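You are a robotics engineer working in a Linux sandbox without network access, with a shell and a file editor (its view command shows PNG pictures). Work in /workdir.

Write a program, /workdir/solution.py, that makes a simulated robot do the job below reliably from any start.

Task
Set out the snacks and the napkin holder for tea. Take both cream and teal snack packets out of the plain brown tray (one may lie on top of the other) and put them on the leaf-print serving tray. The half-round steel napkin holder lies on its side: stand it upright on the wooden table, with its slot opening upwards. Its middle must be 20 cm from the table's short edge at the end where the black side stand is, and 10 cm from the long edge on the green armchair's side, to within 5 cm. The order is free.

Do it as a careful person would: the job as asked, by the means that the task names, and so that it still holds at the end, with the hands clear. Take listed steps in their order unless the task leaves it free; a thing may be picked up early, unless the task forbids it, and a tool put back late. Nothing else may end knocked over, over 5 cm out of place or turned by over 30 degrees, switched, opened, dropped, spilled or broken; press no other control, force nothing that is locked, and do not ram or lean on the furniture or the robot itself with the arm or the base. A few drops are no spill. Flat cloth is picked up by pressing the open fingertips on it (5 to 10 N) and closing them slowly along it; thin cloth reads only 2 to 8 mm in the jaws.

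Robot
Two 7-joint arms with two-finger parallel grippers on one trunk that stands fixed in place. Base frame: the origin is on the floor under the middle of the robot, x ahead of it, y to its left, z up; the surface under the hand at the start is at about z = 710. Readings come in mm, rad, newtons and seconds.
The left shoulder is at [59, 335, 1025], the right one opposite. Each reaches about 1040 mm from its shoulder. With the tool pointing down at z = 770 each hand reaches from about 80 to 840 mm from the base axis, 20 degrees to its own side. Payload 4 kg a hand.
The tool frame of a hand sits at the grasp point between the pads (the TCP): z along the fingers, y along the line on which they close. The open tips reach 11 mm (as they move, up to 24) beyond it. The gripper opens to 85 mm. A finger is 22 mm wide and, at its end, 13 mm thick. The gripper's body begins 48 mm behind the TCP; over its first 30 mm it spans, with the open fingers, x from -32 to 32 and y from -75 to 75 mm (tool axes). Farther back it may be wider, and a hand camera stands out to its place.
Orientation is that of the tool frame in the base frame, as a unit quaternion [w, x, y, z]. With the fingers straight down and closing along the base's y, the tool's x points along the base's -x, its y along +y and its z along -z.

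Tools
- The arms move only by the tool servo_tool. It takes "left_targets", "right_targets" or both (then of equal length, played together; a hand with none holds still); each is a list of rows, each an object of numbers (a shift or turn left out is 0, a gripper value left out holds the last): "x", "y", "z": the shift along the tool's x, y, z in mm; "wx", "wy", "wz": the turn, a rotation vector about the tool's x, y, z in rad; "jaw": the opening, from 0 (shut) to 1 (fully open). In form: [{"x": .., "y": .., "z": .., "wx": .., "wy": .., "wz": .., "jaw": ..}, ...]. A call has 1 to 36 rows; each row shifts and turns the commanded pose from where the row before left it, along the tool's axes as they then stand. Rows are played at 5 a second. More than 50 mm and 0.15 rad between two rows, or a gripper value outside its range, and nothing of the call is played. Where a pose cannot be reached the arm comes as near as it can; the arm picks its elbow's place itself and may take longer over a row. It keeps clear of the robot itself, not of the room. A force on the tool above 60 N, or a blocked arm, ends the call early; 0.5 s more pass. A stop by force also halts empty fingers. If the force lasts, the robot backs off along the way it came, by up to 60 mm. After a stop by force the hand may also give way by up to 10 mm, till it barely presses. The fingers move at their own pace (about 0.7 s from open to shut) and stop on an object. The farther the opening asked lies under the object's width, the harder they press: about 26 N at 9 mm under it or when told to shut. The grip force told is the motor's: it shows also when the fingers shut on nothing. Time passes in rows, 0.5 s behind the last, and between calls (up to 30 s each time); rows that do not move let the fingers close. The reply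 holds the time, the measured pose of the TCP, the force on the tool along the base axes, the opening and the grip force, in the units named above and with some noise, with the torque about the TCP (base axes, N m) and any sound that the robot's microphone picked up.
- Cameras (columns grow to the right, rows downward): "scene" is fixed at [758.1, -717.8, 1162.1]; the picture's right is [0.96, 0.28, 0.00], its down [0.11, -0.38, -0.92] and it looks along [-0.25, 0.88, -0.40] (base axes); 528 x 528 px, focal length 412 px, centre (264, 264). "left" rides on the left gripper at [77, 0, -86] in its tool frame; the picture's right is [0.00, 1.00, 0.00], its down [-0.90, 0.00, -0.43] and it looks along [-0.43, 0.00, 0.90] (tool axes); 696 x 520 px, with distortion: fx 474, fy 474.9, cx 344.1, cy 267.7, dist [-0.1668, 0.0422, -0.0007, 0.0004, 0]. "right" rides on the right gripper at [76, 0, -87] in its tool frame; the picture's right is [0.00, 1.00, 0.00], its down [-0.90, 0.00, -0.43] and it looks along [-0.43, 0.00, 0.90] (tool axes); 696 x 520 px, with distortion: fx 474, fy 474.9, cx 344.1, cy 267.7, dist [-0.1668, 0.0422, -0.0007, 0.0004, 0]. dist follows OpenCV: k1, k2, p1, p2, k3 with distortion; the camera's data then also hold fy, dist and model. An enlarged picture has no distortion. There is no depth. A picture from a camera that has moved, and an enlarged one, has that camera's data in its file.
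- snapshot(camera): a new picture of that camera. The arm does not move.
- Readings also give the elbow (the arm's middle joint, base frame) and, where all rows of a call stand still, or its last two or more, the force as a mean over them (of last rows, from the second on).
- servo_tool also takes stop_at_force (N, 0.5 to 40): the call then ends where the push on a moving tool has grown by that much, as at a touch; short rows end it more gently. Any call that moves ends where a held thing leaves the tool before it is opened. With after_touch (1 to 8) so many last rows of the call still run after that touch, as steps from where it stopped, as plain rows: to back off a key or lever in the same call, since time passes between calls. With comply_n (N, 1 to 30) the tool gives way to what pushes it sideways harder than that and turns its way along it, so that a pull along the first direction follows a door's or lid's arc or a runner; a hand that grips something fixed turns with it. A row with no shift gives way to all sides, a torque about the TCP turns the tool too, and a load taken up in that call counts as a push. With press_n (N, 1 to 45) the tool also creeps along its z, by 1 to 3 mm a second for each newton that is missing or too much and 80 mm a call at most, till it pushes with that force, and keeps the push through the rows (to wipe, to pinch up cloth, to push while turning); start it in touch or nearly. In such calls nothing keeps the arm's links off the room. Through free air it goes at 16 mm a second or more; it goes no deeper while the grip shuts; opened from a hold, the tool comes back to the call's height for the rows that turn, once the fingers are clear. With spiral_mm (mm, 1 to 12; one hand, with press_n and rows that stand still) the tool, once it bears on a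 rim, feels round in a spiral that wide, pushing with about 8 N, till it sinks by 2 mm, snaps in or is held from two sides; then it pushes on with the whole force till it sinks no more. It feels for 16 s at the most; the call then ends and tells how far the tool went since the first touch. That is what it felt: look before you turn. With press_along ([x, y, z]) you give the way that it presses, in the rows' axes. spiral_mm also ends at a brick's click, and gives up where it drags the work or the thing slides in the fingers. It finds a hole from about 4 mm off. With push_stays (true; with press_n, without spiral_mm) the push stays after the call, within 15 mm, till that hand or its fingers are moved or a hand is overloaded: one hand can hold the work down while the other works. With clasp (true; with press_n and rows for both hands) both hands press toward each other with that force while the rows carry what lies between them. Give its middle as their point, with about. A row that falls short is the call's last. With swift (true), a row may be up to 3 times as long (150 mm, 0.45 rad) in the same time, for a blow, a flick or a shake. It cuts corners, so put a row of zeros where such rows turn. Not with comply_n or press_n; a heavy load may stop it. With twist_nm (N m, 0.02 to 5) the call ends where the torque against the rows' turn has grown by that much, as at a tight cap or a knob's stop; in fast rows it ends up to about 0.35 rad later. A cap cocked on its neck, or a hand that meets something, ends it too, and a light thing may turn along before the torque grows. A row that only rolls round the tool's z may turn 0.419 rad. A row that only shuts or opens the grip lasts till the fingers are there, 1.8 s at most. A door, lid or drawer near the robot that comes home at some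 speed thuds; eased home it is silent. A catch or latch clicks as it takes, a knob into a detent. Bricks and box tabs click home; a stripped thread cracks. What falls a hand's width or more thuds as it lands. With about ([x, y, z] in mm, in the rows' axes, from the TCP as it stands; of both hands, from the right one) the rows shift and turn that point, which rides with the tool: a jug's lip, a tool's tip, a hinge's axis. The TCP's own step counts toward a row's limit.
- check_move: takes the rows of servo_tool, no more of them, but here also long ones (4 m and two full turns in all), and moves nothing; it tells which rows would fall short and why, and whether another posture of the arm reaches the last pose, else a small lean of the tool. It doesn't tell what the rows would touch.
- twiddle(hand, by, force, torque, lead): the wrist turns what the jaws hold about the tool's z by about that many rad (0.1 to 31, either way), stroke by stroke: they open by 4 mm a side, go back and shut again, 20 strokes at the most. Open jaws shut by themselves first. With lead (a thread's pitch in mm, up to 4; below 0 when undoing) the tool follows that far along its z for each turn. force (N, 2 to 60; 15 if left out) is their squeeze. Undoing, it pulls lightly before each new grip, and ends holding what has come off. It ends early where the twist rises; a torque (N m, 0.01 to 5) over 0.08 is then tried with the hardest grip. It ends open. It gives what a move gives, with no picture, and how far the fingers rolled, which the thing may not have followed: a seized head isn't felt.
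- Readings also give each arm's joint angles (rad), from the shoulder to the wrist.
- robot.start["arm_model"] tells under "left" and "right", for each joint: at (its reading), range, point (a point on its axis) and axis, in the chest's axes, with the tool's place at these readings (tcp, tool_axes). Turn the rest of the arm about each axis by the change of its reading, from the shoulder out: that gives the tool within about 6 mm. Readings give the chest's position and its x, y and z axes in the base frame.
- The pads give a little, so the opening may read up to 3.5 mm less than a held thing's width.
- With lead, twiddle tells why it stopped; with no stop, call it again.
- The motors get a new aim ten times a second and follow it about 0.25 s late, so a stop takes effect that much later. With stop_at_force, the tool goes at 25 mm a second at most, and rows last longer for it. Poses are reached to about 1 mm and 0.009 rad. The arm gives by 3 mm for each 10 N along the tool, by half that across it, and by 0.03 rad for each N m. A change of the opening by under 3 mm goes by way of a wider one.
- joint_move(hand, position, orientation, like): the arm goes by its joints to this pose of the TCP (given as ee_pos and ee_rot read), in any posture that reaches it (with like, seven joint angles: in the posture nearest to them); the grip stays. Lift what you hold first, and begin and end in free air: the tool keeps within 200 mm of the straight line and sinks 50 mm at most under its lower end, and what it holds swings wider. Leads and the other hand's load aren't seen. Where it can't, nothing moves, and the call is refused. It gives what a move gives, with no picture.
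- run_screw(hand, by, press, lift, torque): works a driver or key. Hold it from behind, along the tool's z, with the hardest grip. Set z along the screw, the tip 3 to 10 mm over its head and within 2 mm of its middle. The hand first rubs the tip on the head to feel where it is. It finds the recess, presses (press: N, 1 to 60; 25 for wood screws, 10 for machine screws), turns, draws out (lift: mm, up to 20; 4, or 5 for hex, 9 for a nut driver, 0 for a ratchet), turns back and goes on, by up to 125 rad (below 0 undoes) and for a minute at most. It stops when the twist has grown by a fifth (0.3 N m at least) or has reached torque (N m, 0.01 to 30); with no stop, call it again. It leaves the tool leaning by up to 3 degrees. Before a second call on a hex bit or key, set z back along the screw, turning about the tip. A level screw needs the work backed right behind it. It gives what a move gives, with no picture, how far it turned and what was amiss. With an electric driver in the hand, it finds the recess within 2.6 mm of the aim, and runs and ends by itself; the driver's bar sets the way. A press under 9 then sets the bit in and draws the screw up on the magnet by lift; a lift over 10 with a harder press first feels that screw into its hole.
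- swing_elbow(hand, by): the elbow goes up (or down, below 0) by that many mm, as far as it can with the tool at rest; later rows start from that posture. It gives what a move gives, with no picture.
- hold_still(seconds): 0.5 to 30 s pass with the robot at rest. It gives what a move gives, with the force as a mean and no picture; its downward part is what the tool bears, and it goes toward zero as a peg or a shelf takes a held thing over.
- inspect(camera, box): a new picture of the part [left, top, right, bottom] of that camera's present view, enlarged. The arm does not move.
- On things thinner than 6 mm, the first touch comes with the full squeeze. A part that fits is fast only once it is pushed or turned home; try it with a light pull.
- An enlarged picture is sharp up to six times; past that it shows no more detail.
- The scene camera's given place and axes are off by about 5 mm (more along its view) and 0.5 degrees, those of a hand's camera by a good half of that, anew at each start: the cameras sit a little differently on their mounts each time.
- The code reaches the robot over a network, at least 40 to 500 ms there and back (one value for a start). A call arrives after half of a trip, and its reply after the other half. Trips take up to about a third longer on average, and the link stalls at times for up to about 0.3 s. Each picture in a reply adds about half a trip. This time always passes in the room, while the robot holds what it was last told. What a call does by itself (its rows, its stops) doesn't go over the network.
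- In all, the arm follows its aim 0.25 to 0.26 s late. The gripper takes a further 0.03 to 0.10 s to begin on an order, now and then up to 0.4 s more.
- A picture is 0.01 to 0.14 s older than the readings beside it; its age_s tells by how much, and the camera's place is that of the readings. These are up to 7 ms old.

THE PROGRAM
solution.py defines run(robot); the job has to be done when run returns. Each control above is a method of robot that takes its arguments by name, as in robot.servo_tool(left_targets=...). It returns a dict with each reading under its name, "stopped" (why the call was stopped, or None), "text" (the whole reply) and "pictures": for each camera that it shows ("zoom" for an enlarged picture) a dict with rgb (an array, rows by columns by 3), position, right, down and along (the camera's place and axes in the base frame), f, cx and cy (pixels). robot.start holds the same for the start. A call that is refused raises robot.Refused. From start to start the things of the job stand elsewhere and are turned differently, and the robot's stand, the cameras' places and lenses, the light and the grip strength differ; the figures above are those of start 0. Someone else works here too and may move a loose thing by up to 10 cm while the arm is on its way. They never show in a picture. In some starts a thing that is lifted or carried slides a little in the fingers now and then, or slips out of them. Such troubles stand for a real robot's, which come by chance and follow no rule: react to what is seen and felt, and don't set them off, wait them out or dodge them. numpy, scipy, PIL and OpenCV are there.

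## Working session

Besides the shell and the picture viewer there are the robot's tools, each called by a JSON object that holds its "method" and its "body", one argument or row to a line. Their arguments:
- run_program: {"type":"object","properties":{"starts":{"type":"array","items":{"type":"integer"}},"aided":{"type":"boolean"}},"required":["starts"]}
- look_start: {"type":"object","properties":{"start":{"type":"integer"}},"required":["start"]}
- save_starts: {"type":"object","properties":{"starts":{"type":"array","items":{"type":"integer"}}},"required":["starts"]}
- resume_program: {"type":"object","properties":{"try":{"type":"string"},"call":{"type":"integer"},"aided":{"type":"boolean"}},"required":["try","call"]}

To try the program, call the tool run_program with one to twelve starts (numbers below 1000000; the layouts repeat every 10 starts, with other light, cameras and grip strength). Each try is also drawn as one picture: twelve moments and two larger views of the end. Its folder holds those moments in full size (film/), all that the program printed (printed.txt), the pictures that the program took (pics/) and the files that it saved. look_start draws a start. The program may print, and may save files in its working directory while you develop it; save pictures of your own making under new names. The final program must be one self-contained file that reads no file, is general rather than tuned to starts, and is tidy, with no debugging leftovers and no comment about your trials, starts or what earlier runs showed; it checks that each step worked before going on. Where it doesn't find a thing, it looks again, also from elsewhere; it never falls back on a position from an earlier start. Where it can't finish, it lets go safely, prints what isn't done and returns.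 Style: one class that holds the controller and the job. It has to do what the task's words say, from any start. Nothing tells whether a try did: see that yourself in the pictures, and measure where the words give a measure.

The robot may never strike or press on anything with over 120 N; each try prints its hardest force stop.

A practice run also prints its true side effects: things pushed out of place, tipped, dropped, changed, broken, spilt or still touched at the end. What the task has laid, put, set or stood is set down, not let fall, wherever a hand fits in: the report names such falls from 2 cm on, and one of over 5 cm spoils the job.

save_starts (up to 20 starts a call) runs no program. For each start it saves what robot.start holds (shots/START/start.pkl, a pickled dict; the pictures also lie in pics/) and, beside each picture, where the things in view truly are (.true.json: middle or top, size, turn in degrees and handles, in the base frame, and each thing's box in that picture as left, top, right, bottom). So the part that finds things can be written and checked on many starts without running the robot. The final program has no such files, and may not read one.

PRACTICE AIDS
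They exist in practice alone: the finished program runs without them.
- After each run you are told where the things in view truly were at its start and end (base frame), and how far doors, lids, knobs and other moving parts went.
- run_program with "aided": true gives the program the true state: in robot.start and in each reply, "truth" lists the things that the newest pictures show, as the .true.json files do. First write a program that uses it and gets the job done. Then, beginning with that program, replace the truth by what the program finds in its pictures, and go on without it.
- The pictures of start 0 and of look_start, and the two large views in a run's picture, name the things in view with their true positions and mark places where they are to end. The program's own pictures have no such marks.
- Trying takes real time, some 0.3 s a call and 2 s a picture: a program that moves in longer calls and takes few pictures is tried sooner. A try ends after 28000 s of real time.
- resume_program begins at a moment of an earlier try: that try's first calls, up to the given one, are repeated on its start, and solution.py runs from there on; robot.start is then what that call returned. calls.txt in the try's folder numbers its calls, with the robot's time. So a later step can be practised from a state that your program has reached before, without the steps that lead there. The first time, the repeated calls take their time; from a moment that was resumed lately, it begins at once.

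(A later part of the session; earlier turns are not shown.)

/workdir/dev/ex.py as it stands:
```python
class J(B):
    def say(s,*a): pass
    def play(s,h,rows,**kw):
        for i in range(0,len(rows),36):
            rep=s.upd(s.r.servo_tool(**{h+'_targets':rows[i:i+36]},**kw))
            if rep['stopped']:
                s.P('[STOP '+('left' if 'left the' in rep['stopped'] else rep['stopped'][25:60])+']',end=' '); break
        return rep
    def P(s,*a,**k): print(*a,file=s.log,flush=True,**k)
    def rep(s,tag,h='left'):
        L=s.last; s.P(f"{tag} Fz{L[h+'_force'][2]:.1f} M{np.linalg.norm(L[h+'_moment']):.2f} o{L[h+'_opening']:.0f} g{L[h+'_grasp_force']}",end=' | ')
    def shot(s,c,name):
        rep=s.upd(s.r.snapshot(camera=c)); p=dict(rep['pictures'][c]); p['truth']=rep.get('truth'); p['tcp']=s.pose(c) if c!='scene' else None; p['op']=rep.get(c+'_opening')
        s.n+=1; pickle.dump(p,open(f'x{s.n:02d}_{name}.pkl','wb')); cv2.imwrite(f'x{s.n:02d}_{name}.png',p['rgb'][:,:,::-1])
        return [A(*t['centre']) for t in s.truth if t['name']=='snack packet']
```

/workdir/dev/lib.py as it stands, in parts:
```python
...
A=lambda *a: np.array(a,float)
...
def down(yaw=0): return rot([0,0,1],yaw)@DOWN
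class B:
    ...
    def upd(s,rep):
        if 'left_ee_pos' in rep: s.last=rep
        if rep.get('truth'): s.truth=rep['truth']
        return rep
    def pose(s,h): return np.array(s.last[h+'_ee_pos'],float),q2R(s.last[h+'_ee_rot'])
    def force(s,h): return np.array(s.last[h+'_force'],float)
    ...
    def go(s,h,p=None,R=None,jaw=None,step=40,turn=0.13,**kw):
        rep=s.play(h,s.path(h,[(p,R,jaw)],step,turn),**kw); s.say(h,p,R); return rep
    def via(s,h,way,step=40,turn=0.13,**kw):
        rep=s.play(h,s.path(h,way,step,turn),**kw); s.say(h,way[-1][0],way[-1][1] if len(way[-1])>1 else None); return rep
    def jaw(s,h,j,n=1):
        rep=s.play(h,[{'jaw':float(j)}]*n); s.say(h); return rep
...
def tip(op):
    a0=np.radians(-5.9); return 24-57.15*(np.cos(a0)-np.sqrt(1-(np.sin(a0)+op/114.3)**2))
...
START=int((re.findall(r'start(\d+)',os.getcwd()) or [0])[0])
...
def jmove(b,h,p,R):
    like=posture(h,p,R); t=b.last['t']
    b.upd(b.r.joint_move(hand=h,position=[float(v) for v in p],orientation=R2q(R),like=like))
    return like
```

View /workdir/dev/v.png

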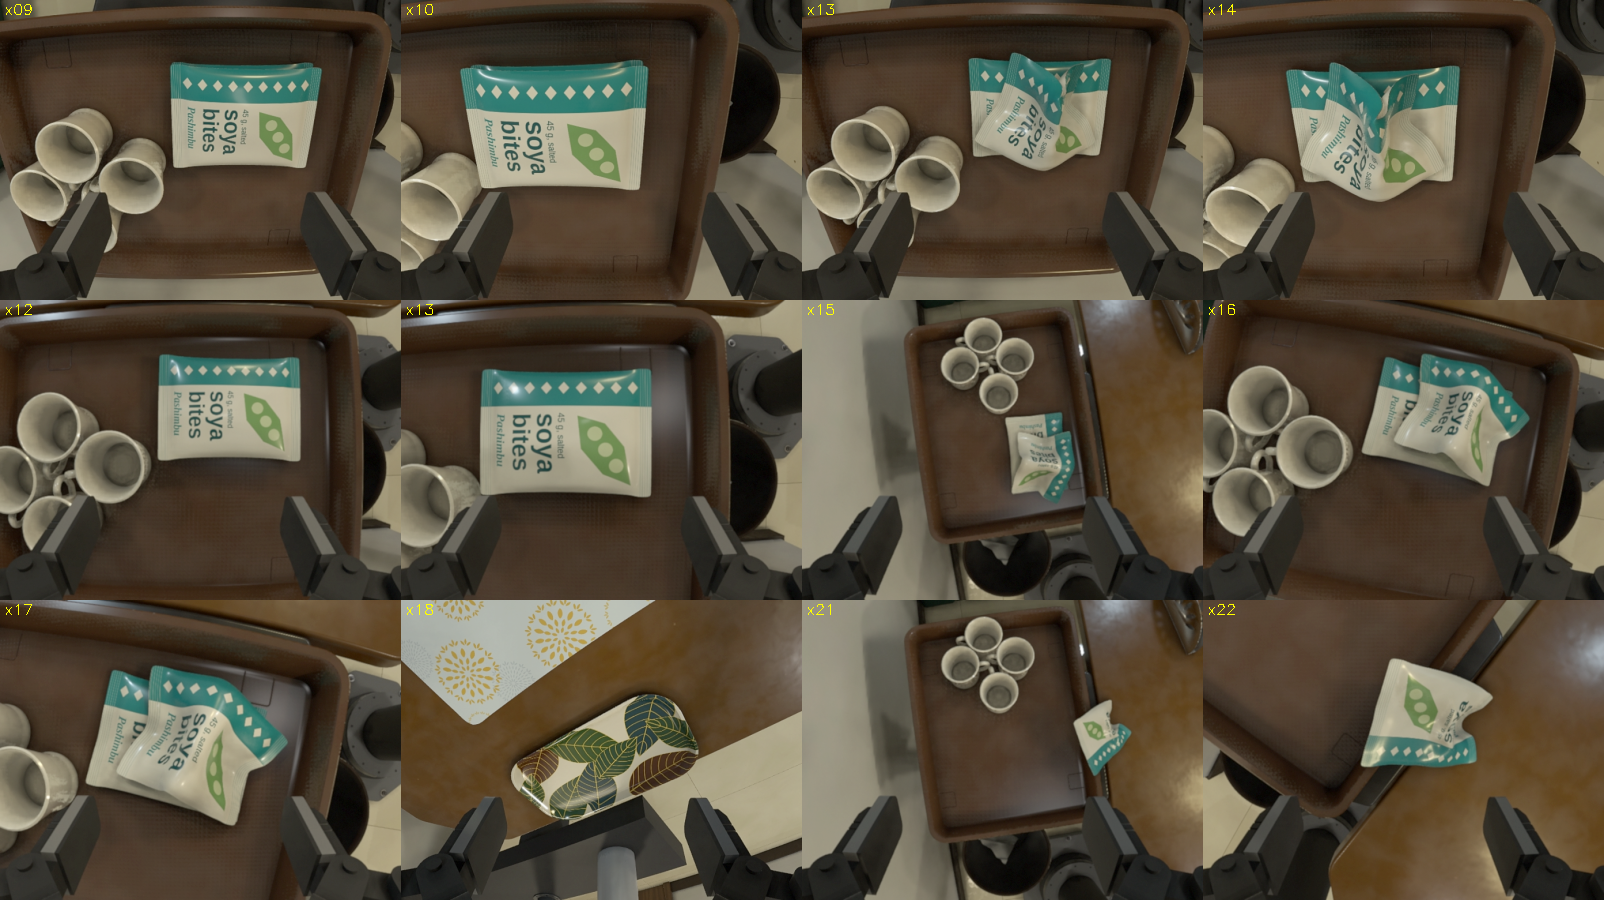

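```bash
cd /workdir && cat dev/e10.py; for d in runs/012_start*; do echo $d; cut -c1-330 $d/log.txt; done | head -90
```

```text
VAR=[(90,85,dz,end) for dz in (0,4,8) for end in (22,15,9)]+[(180,64,4,15),(180,64,4,9),(135,80,4,14)]
def run(robot):
    b=J(robot); h='left'; yaw,op,dz,end=V=VAR[START%12]; b.log=open('log.txt','w')
    b.P('VAR',START,V)
    R=down(yaw)
    b.go('right',[450,-450,1020])
    jmove(b,h,[620,200,900],R)
    for k in range(2):
        b.go(h,[620,200,900],R,jaw=op/85)
        c=max([c for c in b.shot(h,'p_near') if c[1]>80],key=lambda c:c[2]); xy=c[:2]
        b.P(' ',c,end=' ')
        zt=max(c[2]-dz,716)
        b.via(h,[([*xy,800],R),([*xy,c[2]+13+tip(op)],R)])
        b.go(h,[*xy,zt+tip(op)],R,step=4); b.rep('down')
        b.via(h,[([*xy,zt+tip(o)],R,o/85) for o in np.linspace(op-7,end,int((op-end)/7))]); b.rep('pinch')
        b.go(h,[*xy,810],R,step=15); b.rep('lift'); q=b.shot(h,'p_held'); b.P([int(x[2]) for x in q],b.last['t'])
        if k==0: zoomat(b,[*xy,775],45,'held')
        if max(x[2] for x in q)<762: continue
        d=A(620,-20-120*k,0); b.P('     ',end='')
        for leg in range(4):
            r=b.via(h,[(A(600,-60,810),R),(A(*xy,810),R)],step=45); b.P(b.last['left_grasp_force'],end=' ')
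            if r['stopped']: break
        if r['stopped']: b.P('SLIP',b.last['t'],b.shot(h,'p_slip')); continue
        q=b.shot(h,'p_held'); b.P([int(x[2]) for x in q],end=' ')
        b.via(h,[(A(*d[:2],810),R),(A(*d[:2],770),R)],step=30); b.rep('carry')
        z=722+tip(end)
        b.go(h,A(*d[:2],z),R,step=8); b.rep('low')
        b.via(h,[(A(*d[:2],z),R,o/85) for o in np.linspace(end+12,60,3)]); b.rep('open')
        b.go(h,A(*d[:2],830),R,step=20); q=b.shot(h,'p_put'); b.rep('up')
        b.P([(x-d).round().astype(int).tolist() for x in q if abs(x[1]-d[1])<60 or x[2]>760], 'STUCK' if max(x[2] for x in q)>760 else 'ok')
        if max(x[2] for x in q)>760: break
runs/012_start48
VAR 48 (90, 85, 0, 22)
  [611. 228. 742.] down Fz1.3 M0.02 o85 g0.1 | pinch Fz2.0 M0.02 o22 g2.2 | lift Fz-1.5 M0.04 o21 g0.3 | [775, 722] 16.0
     [STOP left] 0.0 SLIP 18.9 [array([606., -28., 723.]), array([611., 227., 722.])]
  [611. 227. 722.] down Fz1.8 M0.02 o85 g0.0 | pinch Fz2.0 M0.03 o22 g0.6 | [STOP left] lift Fz1.8 M0.02 o22 g0.0 | [722, 726] 30.0
runs/012_start49
VAR 49 (90, 85, 0, 15)
  [611. 228. 742.] down Fz0.3 M0.05 o85 g0.2 | pinch Fz1.1 M0.03 o14 g3.5 | lift Fz-0.3 M0.02 o14 g3.6 | [789, 722] 15.0
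     1.4 0.9 1.0 [STOP left] 0.1 SLIP 28.1 [array([599., -20., 726.]), array([611., 227., 722.])]
  [611. 227. 722.] down Fz1.4 M0.01 o85 g0.4 | pinch Fz-0.2 M0.03 o14 g3.2 | lift Fz-1.2 M0.03 o14 g2.3 | [724, 788] 38.1
     1.9 1.4 2.2 1.9 [724, 787] carry Fz-0.6 M0.04 o14 g1.8 | low Fz0.5 M0.03 o14 g1.8 | open Fz0.2 M0.05 o59 g0.1 | up Fz0.5 M0.02 o59 g0.1 | [[9, -1, 722]] ok
runs/012_start50
VAR 50 (90, 85, 0, 9)
  [661. 178. 742.] down Fz1.9 M0.02 o85 g0.2 | pinch Fz1.1 M0.03 o9 g4.5 | lift Fz-1.3 M0.02 o9 g4.1 | [790, 721] 16.2
     2.3 2.0 1.9 1.5 [785, 721] carry Fz-1.0 M0.03 o8 g1.2 | low Fz3.6 M0.07 o8 g1.9 | open Fz-0.1 M0.03 o60 g0.1 | up Fz-0.2 M0.03 o60 g0.1 | [[-1, 2, 725]] ok
  [661. 177. 721.] down Fz0.7 M0.01 o85 g0.8 | pinch Fz0.9 M0.02 o10 g5.4 | lift Fz0.4 M0.02 o8 g3.5 | [724, 787] 49.2
     2.8 3.2 2.8 3.0 [724, 788] carry Fz-0.9 M0.04 o8 g3.1 | low Fz6.7 M0.05 o8 g2.9 | open Fz0.8 M0.01 o60 g0.2 | up Fz-0.1 M0.04 o60 g0.1 | [[-4, -4, 724]] ok
runs/012_start51
VAR 51 (90, 85, 4, 22)
  [611. 178. 742.] down Fz1.3 M0.03 o85 g0.2 | pinch Fz1.2 M0.03 o21 g3.2 | lift Fz-1.9 M0.05 o21 g1.7 | [785, 722] 15.1
     1.3 1.5 0.3 0.4 [783, 722] carry Fz-0.5 M0.01 o21 g0.2 | low Fz0.7 M0.03 o21 g1.2 | open Fz0.4 M0.04 o60 g0.2 | up Fz-0.1 M0.06 o60 g0.0 | [[-4, -2, 721]] ok
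  [611. 177. 722.] down Fz2.9 M0.02 o85 g1.5 | pinch Fz2.9 M0.04 o21 g1.8 | lift Fz0.3 M0.04 o21 g1.4 | [721, 787] 44.5
     0.4 0.6 0.1 0.9 [721, 788] carry Fz-0.9 M0.03 o21 g0.8 | low Fz0.3 M0.04 o21 g1.2 | open Fz-0.5 M0.01 o61 g0.0 | up Fz-0.5 M0.03 o61 g0.1 | [[-4, 0, 719]] ok
runs/012_start52
VAR 52 (90, 85, 4, 15)
  [611. 228. 742.] down Fz1.7 M0.05 o85 g0.1 | pinch Fz0.9 M0.01 o17 g0.0 | lift Fz-0.5 M0.08 o13 g1.7 | [787, 721] 17.4
     1.1 2.0 1.8 1.3 [789, 721] carry Fz-1.0 M0.04 o13 g1.5 | low Fz1.2 M0.03 o13 g1.1 | open Fz-0.5 M0.03 o60 g0.0 | up Fz0.0 M0.01 o60 g0.0 | [[-5, 2, 721]] ok
  [611. 227. 721.] down Fz2.5 M0.06 o85 g0.6 | pinch Fz2.8 M0.08 o13 g3.8 | lift Fz-1.4 M0.06 o13 g2.0 | [721, 784] 52.5
     1.7 1.5 2.3 1.6 [721, 789] carry Fz-0.2 M0.04 o13 g2.1 | low Fz-0.1 M0.02 o13 g2.3 | open Fz0.0 M0.04 o60 g0.2 | up Fz-0.4 M0.03 o60 g0.0 | [[1, -4, 720]] ok
runs/012_start53
VAR 53 (90, 85, 4, 9)
  [661. 178. 742.] down Fz1.3 M0.03 o85 g0.4 | pinch Fz0.6 M0.05 o10 g5.6 | lift Fz-1.2 M0.01 o10 g4.0 | [786, 722] 19.2
     3.8 3.5 2.8 2.9 [787, 722] carry Fz0.1 M0.05 o10 g3.1 | low Fz9.7 M0.11 o10 g2.7 | open Fz1.9 M0.02 o61 g0.1 | up Fz0.1 M0.03 o61 g0.2 | [[6, -1, 731]] ok
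  [661. 177. 722.] down Fz2.4 M0.04 o85 g0.1 | pinch Fz4.2 M0.04 o11 g5.1 | lift Fz-0.5 M0.05 o10 g3.3 | [731, 786] 56.3
     3.7 4.0 2.8 3.5 [730, 786] carry Fz-0.7 M0.04 o10 g3.2 | low Fz0.9 M0.03 o10 g3.4 | open Fz0.7 M0.03 o60 g0.1 | up Fz-0.2 M0.03 o60 g0.1 | [[-5, -2, 724]] ok
runs/012_start54
VAR 54 (90, 85, 8, 22)
  [661. 178. 742.] down Fz2.1 M0.03 o85 g0.0 | pinch Fz1.8 M0.04 o22 g3.1 | lift Fz-0.1 M0.04 o21 g0.8 | [790, 723] 16.2
     1.2 1.0 1.0 1.5 [792, 723] carry Fz-1.0 M0.05 o20 g0.5 | low Fz-0.2 M0.04 o21 g1.0 | open Fz-0.1 M0.03 o60 g0.1 | up Fz-0.8 M0.04 o60 g0.1 | [[-15, 1, 719]] ok
  [657. 177. 723.] down Fz2.9 M0.04 o86 g0.5 | pinch Fz4.2 M0.06 o21 g3.8 | lift Fz-0.4 M0.01 o20 g1.7 | [719, 783] 53.3
     1.2 0.9 1.1 1.3 [719, 786] carry Fz-0.8 M0.04 o20 g0.9 | low Fz-0.2 M0.04 o20 g1.3 | open Fz0.0 M0.02 o61 g0.1 | up Fz0.3 M0.07 o61 g0.0 | [[2, -1, 719]] ok
runs/012_start55
VAR 55 (90, 85, 8, 15)
  [611. 178. 742.] down Fz2.3 M0.03 o85 g0.1 | pinch Fz2.3 M0.01 o16 g4.4 | lift Fz0.4 M0.01 o15 g2.1 | [790, 723] 17.1
     1.7 2.3 1.5 2.1 [788, 723] carry Fz0.1 M0.04 o15 g1.9 | low Fz-0.3 M0.02 o15 g1.7 | open Fz-0.4 M0.03 o60 g0.0 | up Fz0.9 M0.06 o60 g0.0 | [[-18, 1, 719]] ok
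  [612. 177. 723.] down Fz2.8 M0.06 o85 g0.1 | pinch Fz6.8 M0.05 o16 g2.7 | lift Fz-0.1 M0.03 o15 g1.3 | [719, 780] 56.0
     1.5 1.9 1.6 1.4 [719, 783] carry Fz-0.3 M0.01 o15 g1.5 | low Fz-0.6 M0.04 o15 g1.6 | open Fz0.9 M0.04 o60 g0.1 | up Fz0.2 M0.01 o60 g0.0 | [[-4, 1, 719]] ok
runs/012_start56
VAR 56 (90, 85, 8, 9)
  [661. 228. 742.] down Fz1.4 M0.08 o85 g0.1 | pinch Fz2.0 M0.04 o11 g6.7 | lift Fz-0.8 M0.03 o10 g4.3 | [788, 723] 15.4
     3.5 3.4 3.8 4.0 [789, 723] carry Fz0.2 M0.04 o10 g3.4 | low Fz1.0 M0.01 o10 g3.6 | open Fz-0.3 M0.02 o60 g0.1 | up Fz-0.5 M0.05 o60 g0.1 | [[-1, -2, 723]] ok
  [662. 227. 723.] down Fz1.8 M0.03 o85 g0.0 | pinch Fz5.9 M0.04 o10 g9.1 | lift Fz-0.5 M0.02 o6 g10.9 | [723, 777] 48.2
     10.2 9.0 [STOP left] 0.1 SLIP 57.9 [array([619., -29., 722.]), array([631.,  11., 736.])]
runs/012_start57
VAR 57 (180, 64, 4, 15)
  [661. 178. 742.] down Fz1.8 M0.04 o64 g0.3 | pinch Fz1.8 M0.03 o13 g3.1 | lift Fz-0.7 M0.03 o13 g1.5 | [785, 722] 21.2
     [STOP left] 0.1 SLIP 23.0 [array([645., 135., 743.]), array([662., 174., 722.])]
  [645. 135. 742.] down Fz2.4 M0.04 o64 g0.1 | pinch Fz1.3 M0.02 o12 g1.9 | lift Fz-0.5 M0.02 o14 g0.0 | [739, 721] 32.6
runs/012_start58
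VAR 58 (180, 64, 4, 9)
  [611. 228. 742.] down Fz2.2 M0.08 o64 g0.2 | pinch Fz1.4 M0.02 o9 g6.0 | lift Fz-0.6 M0.05 o9 g5.3 | [787, 722] 20.3
     3.0 1.9 2.0 1.3 [784, 722] carry Fz-0.8 M0.04 o8 g1.5 | low Fz1.8 M0.04 o8 g1.2 | open Fz0.2 M0.02 o60 g0.0 | up Fz-0.6 M0.04 o60 g0.1 | [[0, 0, 720]] ok
  [612. 220. 722.] down Fz2.9 M0.01 o64 g0.0 | pinch Fz2.9 M0.02 o8 g6.3 | lift Fz-0.9 M0.05 o8 g4.8 | [720, 785] 54.4
     5.0 4.4 4.4 4.9 [720, 783] carry Fz-0.1 M0.04 o8 g5.0 | low Fz1.2 M0.03 o8 g4.8 | open Fz0.2 M0.03 o60 g0.1 | up Fz-0.5 M0.02 o60 g0.0 | [[1, 3, 720]] ok
runs/012_start59
VAR 59 (135, 80, 4, 14)
  [611. 228. 742.] down Fz2.3 M0.01 o80 g0.3 | pinch Fz1.9 M0.05 o13 g4.7 | [STOP left] lift Fz-0.5 M0.05 o14 g0.0 | [743, 722] 20.0
  [618. 227. 743.] down Fz0.1 M0.01 o80 g0.0 | pinch Fz0.3 M0.02 o14 g0.8 | lift Fz-0.1 M0.06 o14 g0.4 | [789, 722] 32.6
     0.2 0.0 [STOP left] 0.0 SLIP 42.6 [array([613., 164., 745.]), array([612., 229., 722.])]
```

```bash
cd /workdir && cut -c1-170 runs/013_start3/log.txt | grep -v truth | sed -n 36,100p; cd dev; ls ../runs/013_start3/*.png | head -30
```

```text
  94.1    find 7 packet [0.27] []
  94.1    find 8 packet [1.22, 1.33] [([664.0, 174.0, 735.0], -1.0)]
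 101.3 l travel<measure_packet<pinch<serve [699. 187. 900.] F [0.1, -0.1, 0.2] M0.04 o 85.1 g 0.1 el [ 398.  279. 1270.] 
 101.3    find 9 packet [1.13, 1.01] [([654.0, 180.0, 735.0], -1.0)]
 103.7 l move<measure_packet<pinch [630. 191. 850.] F [-1.4, 0.3, 0.6] M0.01 o 85.1 g 0.0 el [ 367.  287. 1313.] 
 103.7    top 756.0
 103.7    find 10 packet [1.31, 1.23] [([660.0, 176.0, 756.0], -1.0)]
 106.3 l move<pinch<serve [658. 177. 787.] F [0.7, 0.3, -0.1] M0.04 o 85.1 g 0.0 el [ 404.  274. 1264.] 
 109.5 l move<pinch<serve [661. 179. 750.] F [-0.6, 0.0, 1.2] M0.04 o 85.1 g 0.1 el [ 418.  277. 1242.] 
 114.5 l pinch<serve<packet_step [661. 180. 762.] F [-0.9, 0.2, 1.5] M0.02 o 14.3 g 1.3 el [ 413.  279. 1252.] 
 116.8 l move<pinch<serve [661. 181. 795.] F [-0.2, 0.9, -0.2] M0.04 o 14.3 g 0.9 el [ 401.  282. 1265.] 
 118.2 l move<serve<packet_step [660. 181. 812.] F [-0.4, 0.8, -0.7] M0.05 o 14.3 g 0.8 el [ 397.  283. 1276.] 
 120.5 l move<serve<packet_step [661. -24. 812.] F [-0.4, -0.3, -0.3] M0.04 o 14.3 g 1.4 el [ 400.  157. 1201.] 
 120.5    find 11 tray [1.02, 1.23] [([545.0, -135.0, 725.0], 3.0)]
 125.5 l move<serve<packet_step [ 610. -134.  792.] F [-0.8, -0.3, -1.2] M0.04 o 13.9 g 0.3 el [ 339.   50. 1169.] 
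 125.5    find 12 tray [0.81, 0.98] [([545.0, -137.0, 725.0], 2.0)]
 129.9 l move<set_down<serve [ 609. -135.  748.] F [0.0, 1.5, 1.3] M0.04 o 13.9 g 0.9 el [ 339.   40. 1159.] 
 131.9 l grip<set_down<serve [ 609. -134.  748.] F [-0.8, 0.0, 0.6] M0.02 o 60.1 g 0.1 el [ 339.   40. 1159.] 
 133.8 l move<back_off<set_down [ 601. -135.  818.] F [0.6, -0.2, -0.1] M0.03 o 60.1 g 0.0 el [ 323.   48. 1195.] 
 135.2 l move<travel<park [ 601. -136.  879.] F [0.3, -0.6, 0.1] M0.02 o 60.1 g 0.1 el [ 322.   55. 1210.] 
 138.7 l travel<park<packet_step<persist [ 588.  255. 1089.] F [0.3, -0.4, -1.1] M0.03 o 60.1 g 0.0 el [ 153.  324. 1434.] 
 139.9 l grip<travel<park [ 588.  255. 1089.] F [0.4, -0.2, -0.1] M0.03 o 84.6 g 0.0 el [ 153.  324. 1434.] 
 139.9    find 13 tray [1.01, 1.17] [([545.0, -135.0, 725.0], 3.0)]
 139.9    find 13 packet [0.83, 0.86] [([611.0, -146.0, 735.0], 78.0)]
 139.9    find 14 packet [1.28, 1.32] [([656.0, 177.0, 735.0], 0.0)]
 147.0 l travel<measure_packet<pinch<serve [691. 177. 899.] F [-0.2, 0.0, -0.7] M0.02 o 84.6 g 0.0 el [ 393.  255. 1272.] 
 147.0    find 15 packet [1.38, 1.28] [([663.0, 174.0, 735.0], -1.0)]
 149.0 l move<measure_packet<pinch [637. 172. 852.] F [-0.2, 1.3, 0.0] M0.02 o 84.6 g 0.0 el [ 369.  252. 1303.] 
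 149.0    top 736.0
 149.0    find 16 packet [1.38, 1.28] [([661.0, 174.0, 736.0], -1.0)]
 151.7 l move<pinch<serve [661. 174. 769.] F [0.1, 0.1, 0.0] M0.04 o 84.6 g 0.0 el [ 407.  249. 1248.] 
 154.9 l move<pinch<serve [664. 176. 729.] F [0.3, 1.0, 3.5] M0.05 o 85.2 g 0.9 el [ 420.  246. 1224.] 
 159.2 l pinch<serve<packet_step [663. 176. 741.] F [-0.3, -0.8, 2.1] M0.06 o 10.0 g 5.0 el [ 419.  246. 1236.] 
 160.8 l move<pinch<serve [662. 176. 772.] F [-0.6, 0.1, -1.2] M0.02 o 12.5 g 1.2 el [ 408.  251. 1251.] 
 162.4 l move<serve<packet_step [662. 176. 813.] F [0.4, 0.3, 0.3] M0.01 o 12.5 g 1.3 el [ 391.  253. 1272.] 
 165.4 l move<serve<packet_step [663. -24. 812.] F [0.6, -0.4, -0.3] M0.04 o 12.5 g 0.6 el [ 398.  137. 1180.] 
 165.4    find 17 tray [1.02, 1.18] [([545.0, -135.0, 725.0], 3.0)]
 168.9 l move<serve<packet_step [ 474. -140.  790.] F [-0.4, -0.6, -0.2] M0.04 o 12.5 g 1.0 el [ 293.   66. 1256.] 
 168.9    find 18 tray [1.0, 1.13] [([545.0, -135.0, 725.0], 4.0)]
 174.0 l move<set_down<serve [ 476. -140.  746.] F [0.2, -0.3, -0.6] M0.02 o 12.5 g 0.3 el [ 305.   56. 1232.] 
 175.9 l grip<set_down<serve [ 476. -140.  746.] F [0.0, 0.5, 0.4] M0.04 o 60.3 g 0.2 el [ 305.   56. 1232.] 
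 177.7 l move<back_off<set_down [ 476. -140.  816.] F [-0.1, -0.6, 0.2] M0.02 o 60.3 g 0.0 el [ 291.   74. 1263.] 
 179.1 l move<travel<park [ 477. -139.  879.] F [-0.3, -0.1, -0.4] M0.08 o 60.3 g 0.1 el [ 282.   86. 1287.] 
 181.9 l travel<park<packet_step<persist [ 588.  255. 1089.] F [-0.1, -0.5, 0.7] M0.06 o 60.3 g 0.1 el [ 155.  323. 1437.] 
 183.1 l grip<travel<park [ 588.  255. 1089.] F [0.3, 0.1, -0.5] M0.06 o 85.2 g 0.2 el [ 152.  324. 1435.] 
 183.1    find 19 tray [1.04, 1.17] [([545.0, -135.0, 725.0], 3.0)]
 183.1    find 19 packet [0.82, 0.85] [([611.0, -146.0, 735.0], 77.0)]
 183.1    find 20 packet [0.5] []
 189.8 r travel<look<find_packet<packet_step [ 532.  -37. 1089.] F [-0.2, 0.8, -0.2] M0.04 o 85.3 g 0.0 el [ 160. -273. 1432.] 
 189.8    find 21 packet [0.96, 0.96, 0.92] [([479.0, -136.0, 735.0], 3.0), ([611.0, -136.0, 735.0], 88.0)]
 193.2 r travel<look<find_packet<packet_step [ 387. -304. 1089.] F [0.1, 0.1, 0.1] M0.05 o 85.3 g 0.0 el [ -55. -346. 1430.] 
 193.2    find 22 packet [1.03, 1.08, 0.87] [([475.0, -142.0, 735.0], 4.0), ([607.0, -148.0, 735.0], 86.0)]
 198.7 r travel<look<find_packet<packet_step [ 767. -110. 1089.] F [-0.7, -0.3, 0.5] M0.02 o 85.3 g 0.1 el [ 348. -251. 1321.] 
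 198.7    find 23 packet [0.97, 1.0] [([616.0, -141.0, 735.0], 86.0)]
 202.0 r travel<look<find_packet<packet_step [ 688. -435. 1089.] F [0.8, 1.0, 0.4] M0.04 o 85.3 g 0.0 el [ 248. -364. 1402.] 
 202.0    find 24 packet [0.37] []
 205.7 r travel<look<find_packet<packet_step [ 354. -560. 1089.] F [0.3, -0.1, 0.0] M0.02 o 85.3 g 0.1 el [   2. -296. 1438.] 
 205.7    find 25 packet [0.41] []
 208.8 l travel<look<find_packet<packet_step [ 728.  224. 1088.] F [0.2, 0.3, 0.0] M0.06 o 85.2 g 0.1 el [ 288.  300. 1379.] 
 208.8    find 26 packet [0.52] []
 208.8 LET GO
 212.0 l travel<park<packet_step<persist [ 587.  255. 1089.] F [0.4, -0.2, -0.1] M0.02 o 85.2 g 0.0 el [ 152.  323. 1438.] 
 215.9 r travel<park<packet_step<persist [ 520. -580. 1030.] F [-0.3, -0.2, 0.5] M0.07 o 85.3 g 0.1 el [ 259. -546. 1329.] 
 215.9    find 27 tray [1.04, 1.17] [([545.0, -135.0, 725.0], 3.0)]
 215.9    find 27 packet [0.82, 0.82] [([605.0, -154.0, 735.0], 88.0)]
../runs/013_start3/film.png
../runs/013_start3/x01.png
../runs/013_start3/x02.png
../runs/013_start3/x03.png
../runs/013_start3/x04.png
../runs/013_start3/x05.png
../runs/013_start3/x06.png
../runs/013_start3/x07.png
../runs/013_start3/x08.png
../runs/013_start3/x09.png
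../runs/013_start3/x10.png
../runs/013_start3/x100.png
../runs/013_start3/x101.png
../runs/013_start3/x11.png
../runs/013_start3/x12.png
../runs/013_start3/x13.png
../runs/013_start3/x14.png
../runs/013_start3/x15.png
../runs/013_start3/x16.png
../runs/013_start3/x17.png
../runs/013_start3/x18.png
../runs/013_start3/x19.png
../runs/013_start3/x20.png
../runs/013_start3/x21.png
../runs/013_start3/x22.png
../runs/013_start3/x23.png
../runs/013_start3/x24.png
../runs/013_start3/x25.png
../runs/013_start3/x26.png
../runs/013_start3/x27.png
```

```bash
cd /workdir/dev && cat mk.sh; cat > e11.py <<'E'
# name, crosswise, opening, dz (or press), end
VAR=[('L',85,6,None,8),('L',85,6,None,0),('X',66,6,None,8),('X',66,6,None,0),('L',85,0,3,4),('X',70,0,3,4)]
def pick(b,h,c,V,rng,tag):
    kind,op,dz,press,end=V; R=down(90 if kind=='L' else 180)
    off=rng.choice([-1,1],2)*rng.uniform(2,6,2); xy=c[:2]+off
    b.go(h,[*xy,830],R,jaw=op/85)
    b.P(' ',tag,c.astype(int),off.round().astype(int),end=' ')
    zt=max(c[2]-dz,716)
    b.go(h,[*xy,c[2]+13+tip(op)],R)
    if press:
        b.go(h,[*xy,c[2]+2+tip(op)],R,step=4)
        b.upd(b.r.servo_tool(left_targets=[{'z':0.}]*8,press_n=press)); zt=b.pose(h)[0][2]-tip(op)
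    else: b.go(h,[*xy,zt+tip(op)],R,step=4)
    b.P(f"tips{b.pose(h)[0][2]-tip(op):.0f} F{b.force(h)[2]:.1f}",end=' | '); t=b.last['t']
    b.via(h,[([*xy,zt+tip(o)],R,o/85) for o in np.linspace(op-7,end,int((op-end)/7))]); b.rep(f"{b.last['t']-t:.1f}s")
    b.go(h,[*xy,812],R,step=12); q=b.shot(h,'held'); L=b.last; b.P(f"lift o{L['left_opening']:.0f} g{L['left_grasp_force']}",sorted(int(x[2]) for x in q),end=' ')
    return (R,xy) if max(x[2] for x in q)>762 else (None,xy)
def put(b,h,R,d,end):
    b.via(h,[(A(*d[:2],812),R),(A(*d[:2],785),R)],step=35)
    b.go(h,A(*d[:2],722+tip(end)),R,step=5,stop_at_force=5); z=b.pose(h)[0][2]
    b.via(h,[(A(*d[:2],z),R,o/85) for o in (26,43,60)])
    b.go(h,A(*d[:2],840),R,step=25); q=b.shot(h,'put')
    b.P(f'put{z-tip(end):.0f}',[(x-d).round().astype(int).tolist() for x in q if abs(x[1]-d[1])<60 or x[2]>760], 'STUCK' if max(x[2] for x in q)>760 else '')
def run(robot):
    b=J(robot); h='left'; V=VAR[START%len(VAR)]; b.log=open('log.txt','w'); rng=np.random.default_rng(START)
    b.P('VAR',START,V)
    b.go('right',[450,-500,1020]); R=down(90 if V[0]=='L' else 180)
    jmove(b,h,[620,200,900],R); done=0
    for k in range(4):
        b.go(h,[620,200,900],R,jaw=1)
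        left=[c for c in b.shot(h,'near') if c[1]>120]
        if not left: break
        c=max(left,key=lambda c:c[2]); ok,xy=pick(b,h,c,V,rng,'pick')
        if ok is None: b.P('MISS'); b.jaw(h,.6); continue
        for leg in range(2):
            r=b.via(h,[(A(600,-40,812),R),(A(*xy,812),R)],step=45); b.P(b.last['left_grasp_force'],end=' ')
            if r['stopped']: break
        if r['stopped']: b.P('SLIP',b.last['t'],[x.astype(int).tolist() for x in b.shot(h,'slip')]); b.jaw(h,.6); continue
        put(b,h,R,A(620,-130+120*done,0),V[-1]); done+=1
    b.go(h,[600,-10,900],R,jaw=1)
    left=[c for c in b.shot(h,'near') if -60<c[1]<30]
    if left:
        ok,xy=pick(b,h,left[0],V,rng,'again')
        if ok is None: b.P('MISS'); return
        r=b.via(h,[(A(600,200,812),R),(A(*xy,812),R)],step=45); b.P(b.last['left_grasp_force'],end=' ')
        if not r['stopped']: put(b,h,R,A(*xy,0),V[-1])
E
cat lib.py ex.py e11.py > ../solution.py
```

```text
#!/bin/sh
cat /workdir/dev/lib.py /workdir/dev/ex.py /workdir/dev/$1.py > /workdir/solution.py
```

{"method": "run_program", "body": {
  "starts": [24,25,26,27,28,29,30,31,32,33,34,35],
  "aided": true
}}

```text
start 24: the program ran to its end; ended at 80 s after 48 calls; force stops 0; side effects: none; picture: runs/014_start24/film.png
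truly, at the start (base frame, mm): snack packet middle [661.0, 178.0, 742.0], turned 89.0 degrees; serving tray top [399.0, -288.0, 713.0], turned -75.0 degrees; snack packet middle [661.0, 177.0, 723.0], turned 90.0 degrees; napkin holder middle [621.0, 304.0, 725.0], turned 39.0 degrees; brown tray middle [722.0, 231.0, 731.0], turned -90.0 degrees; leaf-print serving tray middle [399.0, -288.0, 718.0], turned -75.0 degrees; tea cup middle [776.0, 233.0, 743.0], turned 10.0 degrees; tea cup middle [820.0, 278.0, 743.0], turned -92.0 degrees; tea cup middle [824.0, 205.0, 743.0], turned 80.0 degrees; tea cup middle [865.0, 251.0, 743.0], turned 87.0 degrees; placemat middle [708.0, -525.0, 710.0]
truly, at the end (base frame, mm): snack packet middle [621.0, -124.0, 723.0]; serving tray top [399.0, -288.0, 713.0], turned -75.0 degrees; snack packet middle [618.0, -15.0, 721.0]; napkin holder middle [621.0, 304.0, 725.0], turned 39.0 degrees; brown tray middle [722.0, 230.0, 731.0], turned -90.0 degrees; tea cup middle [776.0, 233.0, 743.0], turned 10.0 degrees; tea cup middle [824.0, 205.0, 743.0], turned 80.0 degrees; tea cup middle [865.0, 251.0, 743.0], turned 87.0 degrees; tea cup middle [820.0, 278.0, 743.0], turned -92.0 degrees; leaf-print serving tray middle [399.0, -288.0, 718.0], turned -75.0 degrees; placemat middle [708.0, -525.0, 710.0]

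start 25: the program ran to its end; ended at 96 s after 48 calls; force stops 0; side effects: none; picture: runs/014_start25/film.png
truly, at the start (base frame, mm): snack packet middle [611.0, 178.0, 742.0], turned 89.0 degrees; serving tray top [315.0, -451.0, 713.0], turned -90.0 degrees; snack packet middle [611.0, 177.0, 723.0], turned 90.0 degrees; napkin holder middle [571.0, 304.0, 725.0], turned 39.0 degrees; brown tray middle [672.0, 231.0, 731.0], turned -90.0 degrees; tea cup middle [726.0, 233.0, 743.0], turned 10.0 degrees; leaf-print serving tray middle [315.0, -451.0, 718.0], turned -90.0 degrees; tea cup middle [774.0, 205.0, 743.0], turned 80.0 degrees; tea cup middle [770.0, 278.0, 743.0], turned -92.0 degrees; placemat middle [658.0, -525.0, 710.0]; tea cup middle [815.0, 251.0, 743.0], turned 87.0 degrees
truly, at the end (base frame, mm): snack packet middle [624.0, -128.0, 722.0]; serving tray top [315.0, -451.0, 713.0], turned -90.0 degrees; snack packet middle [620.0, -7.0, 722.0]; napkin holder middle [571.0, 304.0, 725.0], turned 39.0 degrees; brown tray middle [672.0, 230.0, 731.0], turned -90.0 degrees; tea cup middle [774.0, 205.0, 743.0], turned 80.0 degrees; tea cup middle [726.0, 233.0, 743.0], turned 10.0 degrees; tea cup middle [815.0, 251.0, 743.0], turned 87.0 degrees; leaf-print serving tray middle [315.0, -451.0, 718.0], turned -90.0 degrees; tea cup middle [770.0, 278.0, 743.0], turned -92.0 degrees; placemat middle [658.0, -525.0, 710.0]

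start 26: the program ran to its end; ended at 88 s after 48 calls; force stops 0; side effects: none; picture: runs/014_start26/film.png
truly, at the start (base frame, mm): snack packet middle [661.0, 228.0, 742.0], turned 89.0 degrees; serving tray top [366.0, -337.0, 713.0], turned -96.0 degrees; snack packet middle [661.0, 227.0, 723.0], turned 90.0 degrees; napkin holder middle [621.0, 354.0, 725.0], turned 39.0 degrees; leaf-print serving tray middle [366.0, -337.0, 718.0], turned -96.0 degrees; brown tray middle [722.0, 281.0, 731.0], turned -90.0 degrees; tea cup middle [776.0, 283.0, 743.0], turned 10.0 degrees; tea cup middle [824.0, 255.0, 743.0], turned 80.0 degrees
truly, at the end (base frame, mm): snack packet middle [615.0, -136.0, 721.0]; serving tray top [366.0, -337.0, 713.0], turned -96.0 degrees; snack packet middle [621.0, 4.0, 722.0]; napkin holder middle [621.0, 354.0, 725.0], turned 39.0 degrees; table top [751.0, -670.0, 710.0], turned -90.0 degrees; brown tray middle [722.0, 281.0, 731.0], turned -90.0 degrees; tea cup middle [776.0, 283.0, 743.0], turned 10.0 degrees; tea cup middle [824.0, 255.0, 743.0], turned 80.0 degrees; leaf-print serving tray middle [366.0, -337.0, 718.0], turned -96.0 degrees; tea cup middle [865.0, 301.0, 743.0], turned 87.0 degrees; placemat middle [708.0, -475.0, 710.0]; tea cup middle [820.0, 328.0, 743.0], turned -92.0 degrees

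start 27: the program ran to its end; ended at 108 s after 48 calls; force stops 0; side effects: none; picture: runs/014_start27/film.png
truly, at the start (base frame, mm): snack packet middle [661.0, 178.0, 742.0], turned 89.0 degrees; serving tray top [437.0, -159.0, 713.0], turned 89.0 degrees; snack packet middle [661.0, 177.0, 723.0], turned 90.0 degrees; napkin holder middle [621.0, 304.0, 725.0], turned 39.0 degrees; leaf-print serving tray middle [437.0, -159.0, 718.0], turned 89.0 degrees; brown tray middle [722.0, 230.0, 731.0], turned -90.0 degrees; tea cup middle [776.0, 232.0, 743.0], turned 10.0 degrees
truly, at the end (base frame, mm): snack packet middle [625.0, -129.0, 721.0]; serving tray top [437.0, -159.0, 713.0], turned 89.0 degrees; snack packet middle [613.0, 12.0, 722.0]; napkin holder middle [622.0, 304.0, 725.0], turned 39.0 degrees; leaf-print serving tray middle [437.0, -159.0, 718.0], turned 89.0 degrees; brown tray middle [722.0, 230.0, 731.0], turned -90.0 degrees; tea cup middle [776.0, 232.0, 743.0], turned 10.0 degrees; tea cup middle [824.0, 205.0, 743.0], turned 80.0 degrees; tea cup middle [866.0, 251.0, 743.0], turned 87.0 degrees; tea cup middle [820.0, 277.0, 743.0], turned -92.0 degrees; placemat middle [707.0, -525.0, 710.0]

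start 28: the program ran to its end; ended at 118 s after 51 calls; force stops 0; side effects: none; picture: runs/014_start28/film.png
truly, at the start (base frame, mm): snack packet middle [611.0, 228.0, 742.0], turned 89.0 degrees; serving tray top [390.0, -161.0, 713.0], turned 88.0 degrees; snack packet middle [611.0, 227.0, 723.0], turned 90.0 degrees; napkin holder middle [571.0, 354.0, 725.0], turned 39.0 degrees; leaf-print serving tray middle [390.0, -161.0, 718.0], turned 88.0 degrees; brown tray middle [672.0, 280.0, 731.0], turned -90.0 degrees; tea cup middle [726.0, 282.0, 743.0], turned 10.0 degrees; tea cup middle [774.0, 255.0, 743.0], turned 80.0 degrees; tea cup middle [770.0, 327.0, 743.0], turned -92.0 degrees
truly, at the end (base frame, mm): snack packet middle [599.0, -133.0, 720.0]; serving tray top [390.0, -161.0, 713.0], turned 88.0 degrees; snack packet middle [628.0, -2.0, 724.0]; napkin holder middle [572.0, 354.0, 725.0], turned 39.0 degrees; table top [701.0, -670.0, 710.0], turned -90.0 degrees; leaf-print serving tray middle [390.0, -161.0, 718.0], turned 88.0 degrees; brown tray middle [672.0, 280.0, 731.0], turned -90.0 degrees; tea cup middle [774.0, 255.0, 743.0], turned 80.0 degrees; tea cup middle [726.0, 282.0, 743.0], turned 10.0 degrees; tea cup middle [816.0, 301.0, 743.0], turned 87.0 degrees; placemat middle [657.0, -475.0, 710.0]; tea cup middle [770.0, 327.0, 743.0], turned -92.0 degrees

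start 29: the program ran to its end; ended at 89 s after 51 calls; force stops 0; side effects: none; picture: runs/014_start29/film.png
truly, at the start (base frame, mm): snack packet middle [611.0, 228.0, 742.0], turned 89.0 degrees; serving tray top [342.0, -347.0, 713.0], turned -78.0 degrees; snack packet middle [611.0, 227.0, 723.0], turned 90.0 degrees; napkin holder middle [571.0, 354.0, 725.0], turned 39.0 degrees; brown tray middle [672.0, 280.0, 731.0], turned -90.0 degrees; tea cup middle [726.0, 282.0, 743.0], turned 10.0 degrees; leaf-print serving tray middle [342.0, -347.0, 718.0], turned -78.0 degrees; tea cup middle [774.0, 255.0, 743.0], turned 80.0 degrees; tea cup middle [770.0, 327.0, 743.0], turned -92.0 degrees; tea cup middle [816.0, 301.0, 743.0], turned 87.0 degrees; placemat middle [657.0, -475.0, 710.0]
truly, at the end (base frame, mm): snack packet middle [616.0, -144.0, 723.0]; serving tray top [342.0, -347.0, 713.0], turned -78.0 degrees; snack packet middle [619.0, -24.0, 723.0]; napkin holder middle [572.0, 354.0, 725.0], turned 39.0 degrees; brown tray middle [672.0, 280.0, 731.0], turned -90.0 degrees; tea cup middle [774.0, 255.0, 743.0], turned 80.0 degrees; tea cup middle [726.0, 282.0, 743.0], turned 10.0 degrees; leaf-print serving tray middle [342.0, -347.0, 718.0], turned -78.0 degrees; placemat middle [657.0, -475.0, 710.0]; tea cup middle [816.0, 301.0, 743.0], turned 87.0 degrees; tea cup middle [770.0, 327.0, 743.0], turned -92.0 degrees

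start 30: the program ran to its end; ended at 83 s after 48 calls; force stops 0; side effects: none; picture: runs/014_start30/film.png
truly, at the start (base frame, mm): snack packet middle [661.0, 178.0, 742.0], turned 89.0 degrees; serving tray top [436.0, -147.0, 713.0], turned -179.0 degrees; snack packet middle [661.0, 177.0, 723.0], turned 90.0 degrees; napkin holder middle [621.0, 304.0, 725.0], turned 39.0 degrees; leaf-print serving tray middle [436.0, -147.0, 718.0], turned -179.0 degrees; brown tray middle [722.0, 230.0, 731.0], turned -90.0 degrees; tea cup middle [776.0, 232.0, 743.0], turned 10.0 degrees; tea cup middle [820.0, 277.0, 743.0], turned -92.0 degrees; tea cup middle [824.0, 205.0, 743.0], turned 80.0 degrees
truly, at the end (base frame, mm): snack packet middle [619.0, -127.0, 729.0]; serving tray top [417.0, -149.0, 713.0], turned -178.0 degrees; snack packet middle [627.0, -25.0, 723.0]; napkin holder middle [622.0, 307.0, 725.0], turned 38.0 degrees; leaf-print serving tray middle [417.0, -149.0, 718.0], turned -178.0 degrees; brown tray middle [722.0, 233.0, 731.0], turned -90.0 degrees; tea cup middle [776.0, 234.0, 743.0], turned 10.0 degrees; tea cup middle [824.0, 206.0, 743.0], turned 80.0 degrees; tea cup middle [866.0, 252.0, 743.0], turned 87.0 degrees; tea cup middle [821.0, 279.0, 743.0], turned -92.0 degrees; placemat middle [707.0, -525.0, 710.0]

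start 31: the program ran to its end; ended at 97 s after 48 calls; force stops 0; side effects: none; picture: runs/014_start31/film.png
truly, at the start (base frame, mm): snack packet middle [611.0, 178.0, 742.0], turned 89.0 degrees; serving tray top [326.0, -312.0, 713.0], turned -80.0 degrees; snack packet middle [611.0, 177.0, 723.0], turned 90.0 degrees; napkin holder middle [571.0, 304.0, 725.0], turned 39.0 degrees; brown tray middle [672.0, 231.0, 731.0], turned -90.0 degrees; tea cup middle [726.0, 233.0, 743.0], turned 10.0 degrees; tea cup middle [770.0, 278.0, 743.0], turned -92.0 degrees; tea cup middle [774.0, 205.0, 743.0], turned 80.0 degrees; tea cup middle [815.0, 251.0, 743.0], turned 87.0 degrees; leaf-print serving tray middle [326.0, -312.0, 718.0], turned -80.0 degrees
truly, at the end (base frame, mm): snack packet middle [620.0, -134.0, 722.0]; serving tray top [326.0, -312.0, 713.0], turned -80.0 degrees; snack packet middle [600.0, -5.0, 721.0]; napkin holder middle [571.0, 304.0, 725.0], turned 39.0 degrees; brown tray middle [672.0, 231.0, 731.0], turned -90.0 degrees; tea cup middle [774.0, 205.0, 743.0], turned 80.0 degrees; tea cup middle [726.0, 233.0, 743.0], turned 10.0 degrees; tea cup middle [815.0, 251.0, 743.0], turned 87.0 degrees; tea cup middle [770.0, 278.0, 743.0], turned -92.0 degrees; placemat middle [658.0, -525.0, 710.0]; leaf-print serving tray middle [326.0, -312.0, 718.0], turned -80.0 degrees

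start 32: the program ran to its end; ended at 97 s after 48 calls; force stops 0; side effects: none; picture: runs/014_start32/film.png
truly, at the start (base frame, mm): snack packet middle [611.0, 228.0, 742.0], turned 89.0 degrees; serving tray top [380.0, -209.0, 713.0], turned 82.0 degrees; snack packet middle [611.0, 227.0, 723.0], turned 90.0 degrees; napkin holder middle [571.0, 354.0, 725.0], turned 39.0 degrees; brown tray middle [672.0, 280.0, 731.0], turned -90.0 degrees; tea cup middle [726.0, 282.0, 743.0], turned 10.0 degrees; leaf-print serving tray middle [380.0, -209.0, 718.0], turned 82.0 degrees; tea cup middle [770.0, 327.0, 743.0], turned -92.0 degrees; tea cup middle [774.0, 255.0, 743.0], turned 80.0 degrees; tea cup middle [816.0, 301.0, 743.0], turned 87.0 degrees
truly, at the end (base frame, mm): snack packet middle [616.0, -124.0, 721.0]; serving tray top [380.0, -209.0, 713.0], turned 82.0 degrees; snack packet middle [629.0, -9.0, 722.0]; napkin holder middle [571.0, 354.0, 725.0], turned 39.0 degrees; table top [701.0, -670.0, 710.0], turned -90.0 degrees; tea cup middle [774.0, 255.0, 743.0], turned 80.0 degrees; brown tray middle [672.0, 280.0, 731.0], turned -90.0 degrees; tea cup middle [726.0, 282.0, 743.0], turned 10.0 degrees; leaf-print serving tray middle [380.0, -209.0, 718.0], turned 82.0 degrees; tea cup middle [816.0, 301.0, 743.0], turned 87.0 degrees; placemat middle [657.0, -475.0, 710.0]; tea cup middle [770.0, 327.0, 743.0], turned -92.0 degrees

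start 33: the program ran to its end; ended at 105 s after 48 calls; force stops 0; side effects: none; picture: runs/014_start33/film.png
truly, at the start (base frame, mm): snack packet middle [661.0, 178.0, 742.0], turned 89.0 degrees; serving tray top [544.0, -134.0, 713.0], turned -177.0 degrees; snack packet middle [661.0, 177.0, 723.0], turned 90.0 degrees; napkin holder middle [621.0, 304.0, 725.0], turned 39.0 degrees; leaf-print serving tray middle [544.0, -134.0, 718.0], turned -177.0 degrees; brown tray middle [722.0, 230.0, 731.0], turned -90.0 degrees; tea cup middle [776.0, 232.0, 743.0], turned 10.0 degrees; tea cup middle [824.0, 205.0, 743.0], turned 80.0 degrees; tea cup middle [820.0, 277.0, 743.0], turned -92.0 degrees; tea cup middle [866.0, 251.0, 743.0], turned 87.0 degrees
truly, at the end (base frame, mm): snack packet middle [613.0, -159.0, 724.0]; serving tray top [542.0, -158.0, 713.0], turned 175.0 degrees; snack packet middle [636.0, -23.0, 721.0]; napkin holder middle [622.0, 304.0, 725.0], turned 39.0 degrees; leaf-print serving tray middle [542.0, -158.0, 718.0], turned 175.0 degrees; brown tray middle [722.0, 230.0, 731.0], turned -90.0 degrees; tea cup middle [776.0, 232.0, 743.0], turned 10.0 degrees; tea cup middle [824.0, 205.0, 743.0], turned 80.0 degrees; tea cup middle [866.0, 251.0, 743.0], turned 87.0 degrees; tea cup middle [820.0, 277.0, 743.0], turned -92.0 degrees; placemat middle [707.0, -525.0, 710.0]

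start 34: the program ran to its end; ended at 107 s after 51 calls; force stops 0; side effects: none; picture: runs/014_start34/film.png
truly, at the start (base frame, mm): snack packet middle [661.0, 178.0, 742.0], turned 89.0 degrees; serving tray top [399.0, -288.0, 713.0], turned -75.0 degrees; snack packet middle [661.0, 177.0, 723.0], turned 90.0 degrees; napkin holder middle [621.0, 304.0, 725.0], turned 39.0 degrees; leaf-print serving tray middle [399.0, -288.0, 718.0], turned -75.0 degrees; brown tray middle [722.0, 230.0, 731.0], turned -90.0 degrees; tea cup middle [776.0, 232.0, 743.0], turned 10.0 degrees; tea cup middle [824.0, 205.0, 743.0], turned 80.0 degrees; tea cup middle [820.0, 277.0, 743.0], turned -92.0 degrees
truly, at the end (base frame, mm): snack packet middle [626.0, -125.0, 724.0]; serving tray top [399.0, -288.0, 713.0], turned -75.0 degrees; snack packet middle [615.0, -18.0, 726.0]; napkin holder middle [621.0, 304.0, 725.0], turned 39.0 degrees; brown tray middle [722.0, 230.0, 731.0], turned -90.0 degrees; tea cup middle [776.0, 232.0, 743.0], turned 10.0 degrees; tea cup middle [824.0, 205.0, 743.0], turned 80.0 degrees; leaf-print serving tray middle [399.0, -288.0, 718.0], turned -75.0 degrees; tea cup middle [866.0, 251.0, 743.0], turned 87.0 degrees; tea cup middle [820.0, 277.0, 743.0], turned -92.0 degrees; placemat middle [707.0, -525.0, 710.0]

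start 35: the program ran to its end; ended at 89 s after 51 calls; force stops 0; side effects: none; picture: runs/014_start35/film.png
truly, at the start (base frame, mm): snack packet middle [611.0, 178.0, 742.0], turned 89.0 degrees; serving tray top [315.0, -451.0, 713.0], turned -90.0 degrees; snack packet middle [611.0, 177.0, 723.0], turned 90.0 degrees; napkin holder middle [571.0, 304.0, 725.0], turned 39.0 degrees; brown tray middle [672.0, 230.0, 731.0], turned -90.0 degrees; placemat middle [657.0, -525.0, 710.0]; tea cup middle [726.0, 232.0, 743.0], turned 10.0 degrees; tea cup middle [774.0, 205.0, 743.0], turned 80.0 degrees; leaf-print serving tray middle [315.0, -451.0, 718.0], turned -90.0 degrees; tea cup middle [770.0, 277.0, 743.0], turned -92.0 degrees; tea cup middle [816.0, 251.0, 743.0], turned 87.0 degrees
truly, at the end (base frame, mm): snack packet middle [626.0, -138.0, 722.0]; serving tray top [315.0, -451.0, 713.0], turned -90.0 degrees; snack packet middle [615.0, -29.0, 722.0]; napkin holder middle [571.0, 304.0, 725.0], turned 39.0 degrees; brown tray middle [672.0, 230.0, 731.0], turned -90.0 degrees; tea cup middle [774.0, 205.0, 743.0], turned 80.0 degrees; tea cup middle [726.0, 232.0, 743.0], turned 10.0 degrees; leaf-print serving tray middle [315.0, -451.0, 718.0], turned -90.0 degrees; tea cup middle [816.0, 251.0, 743.0], turned 87.0 degrees; tea cup middle [770.0, 277.0, 743.0], turned -92.0 degrees; placemat middle [657.0, -525.0, 710.0]
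```

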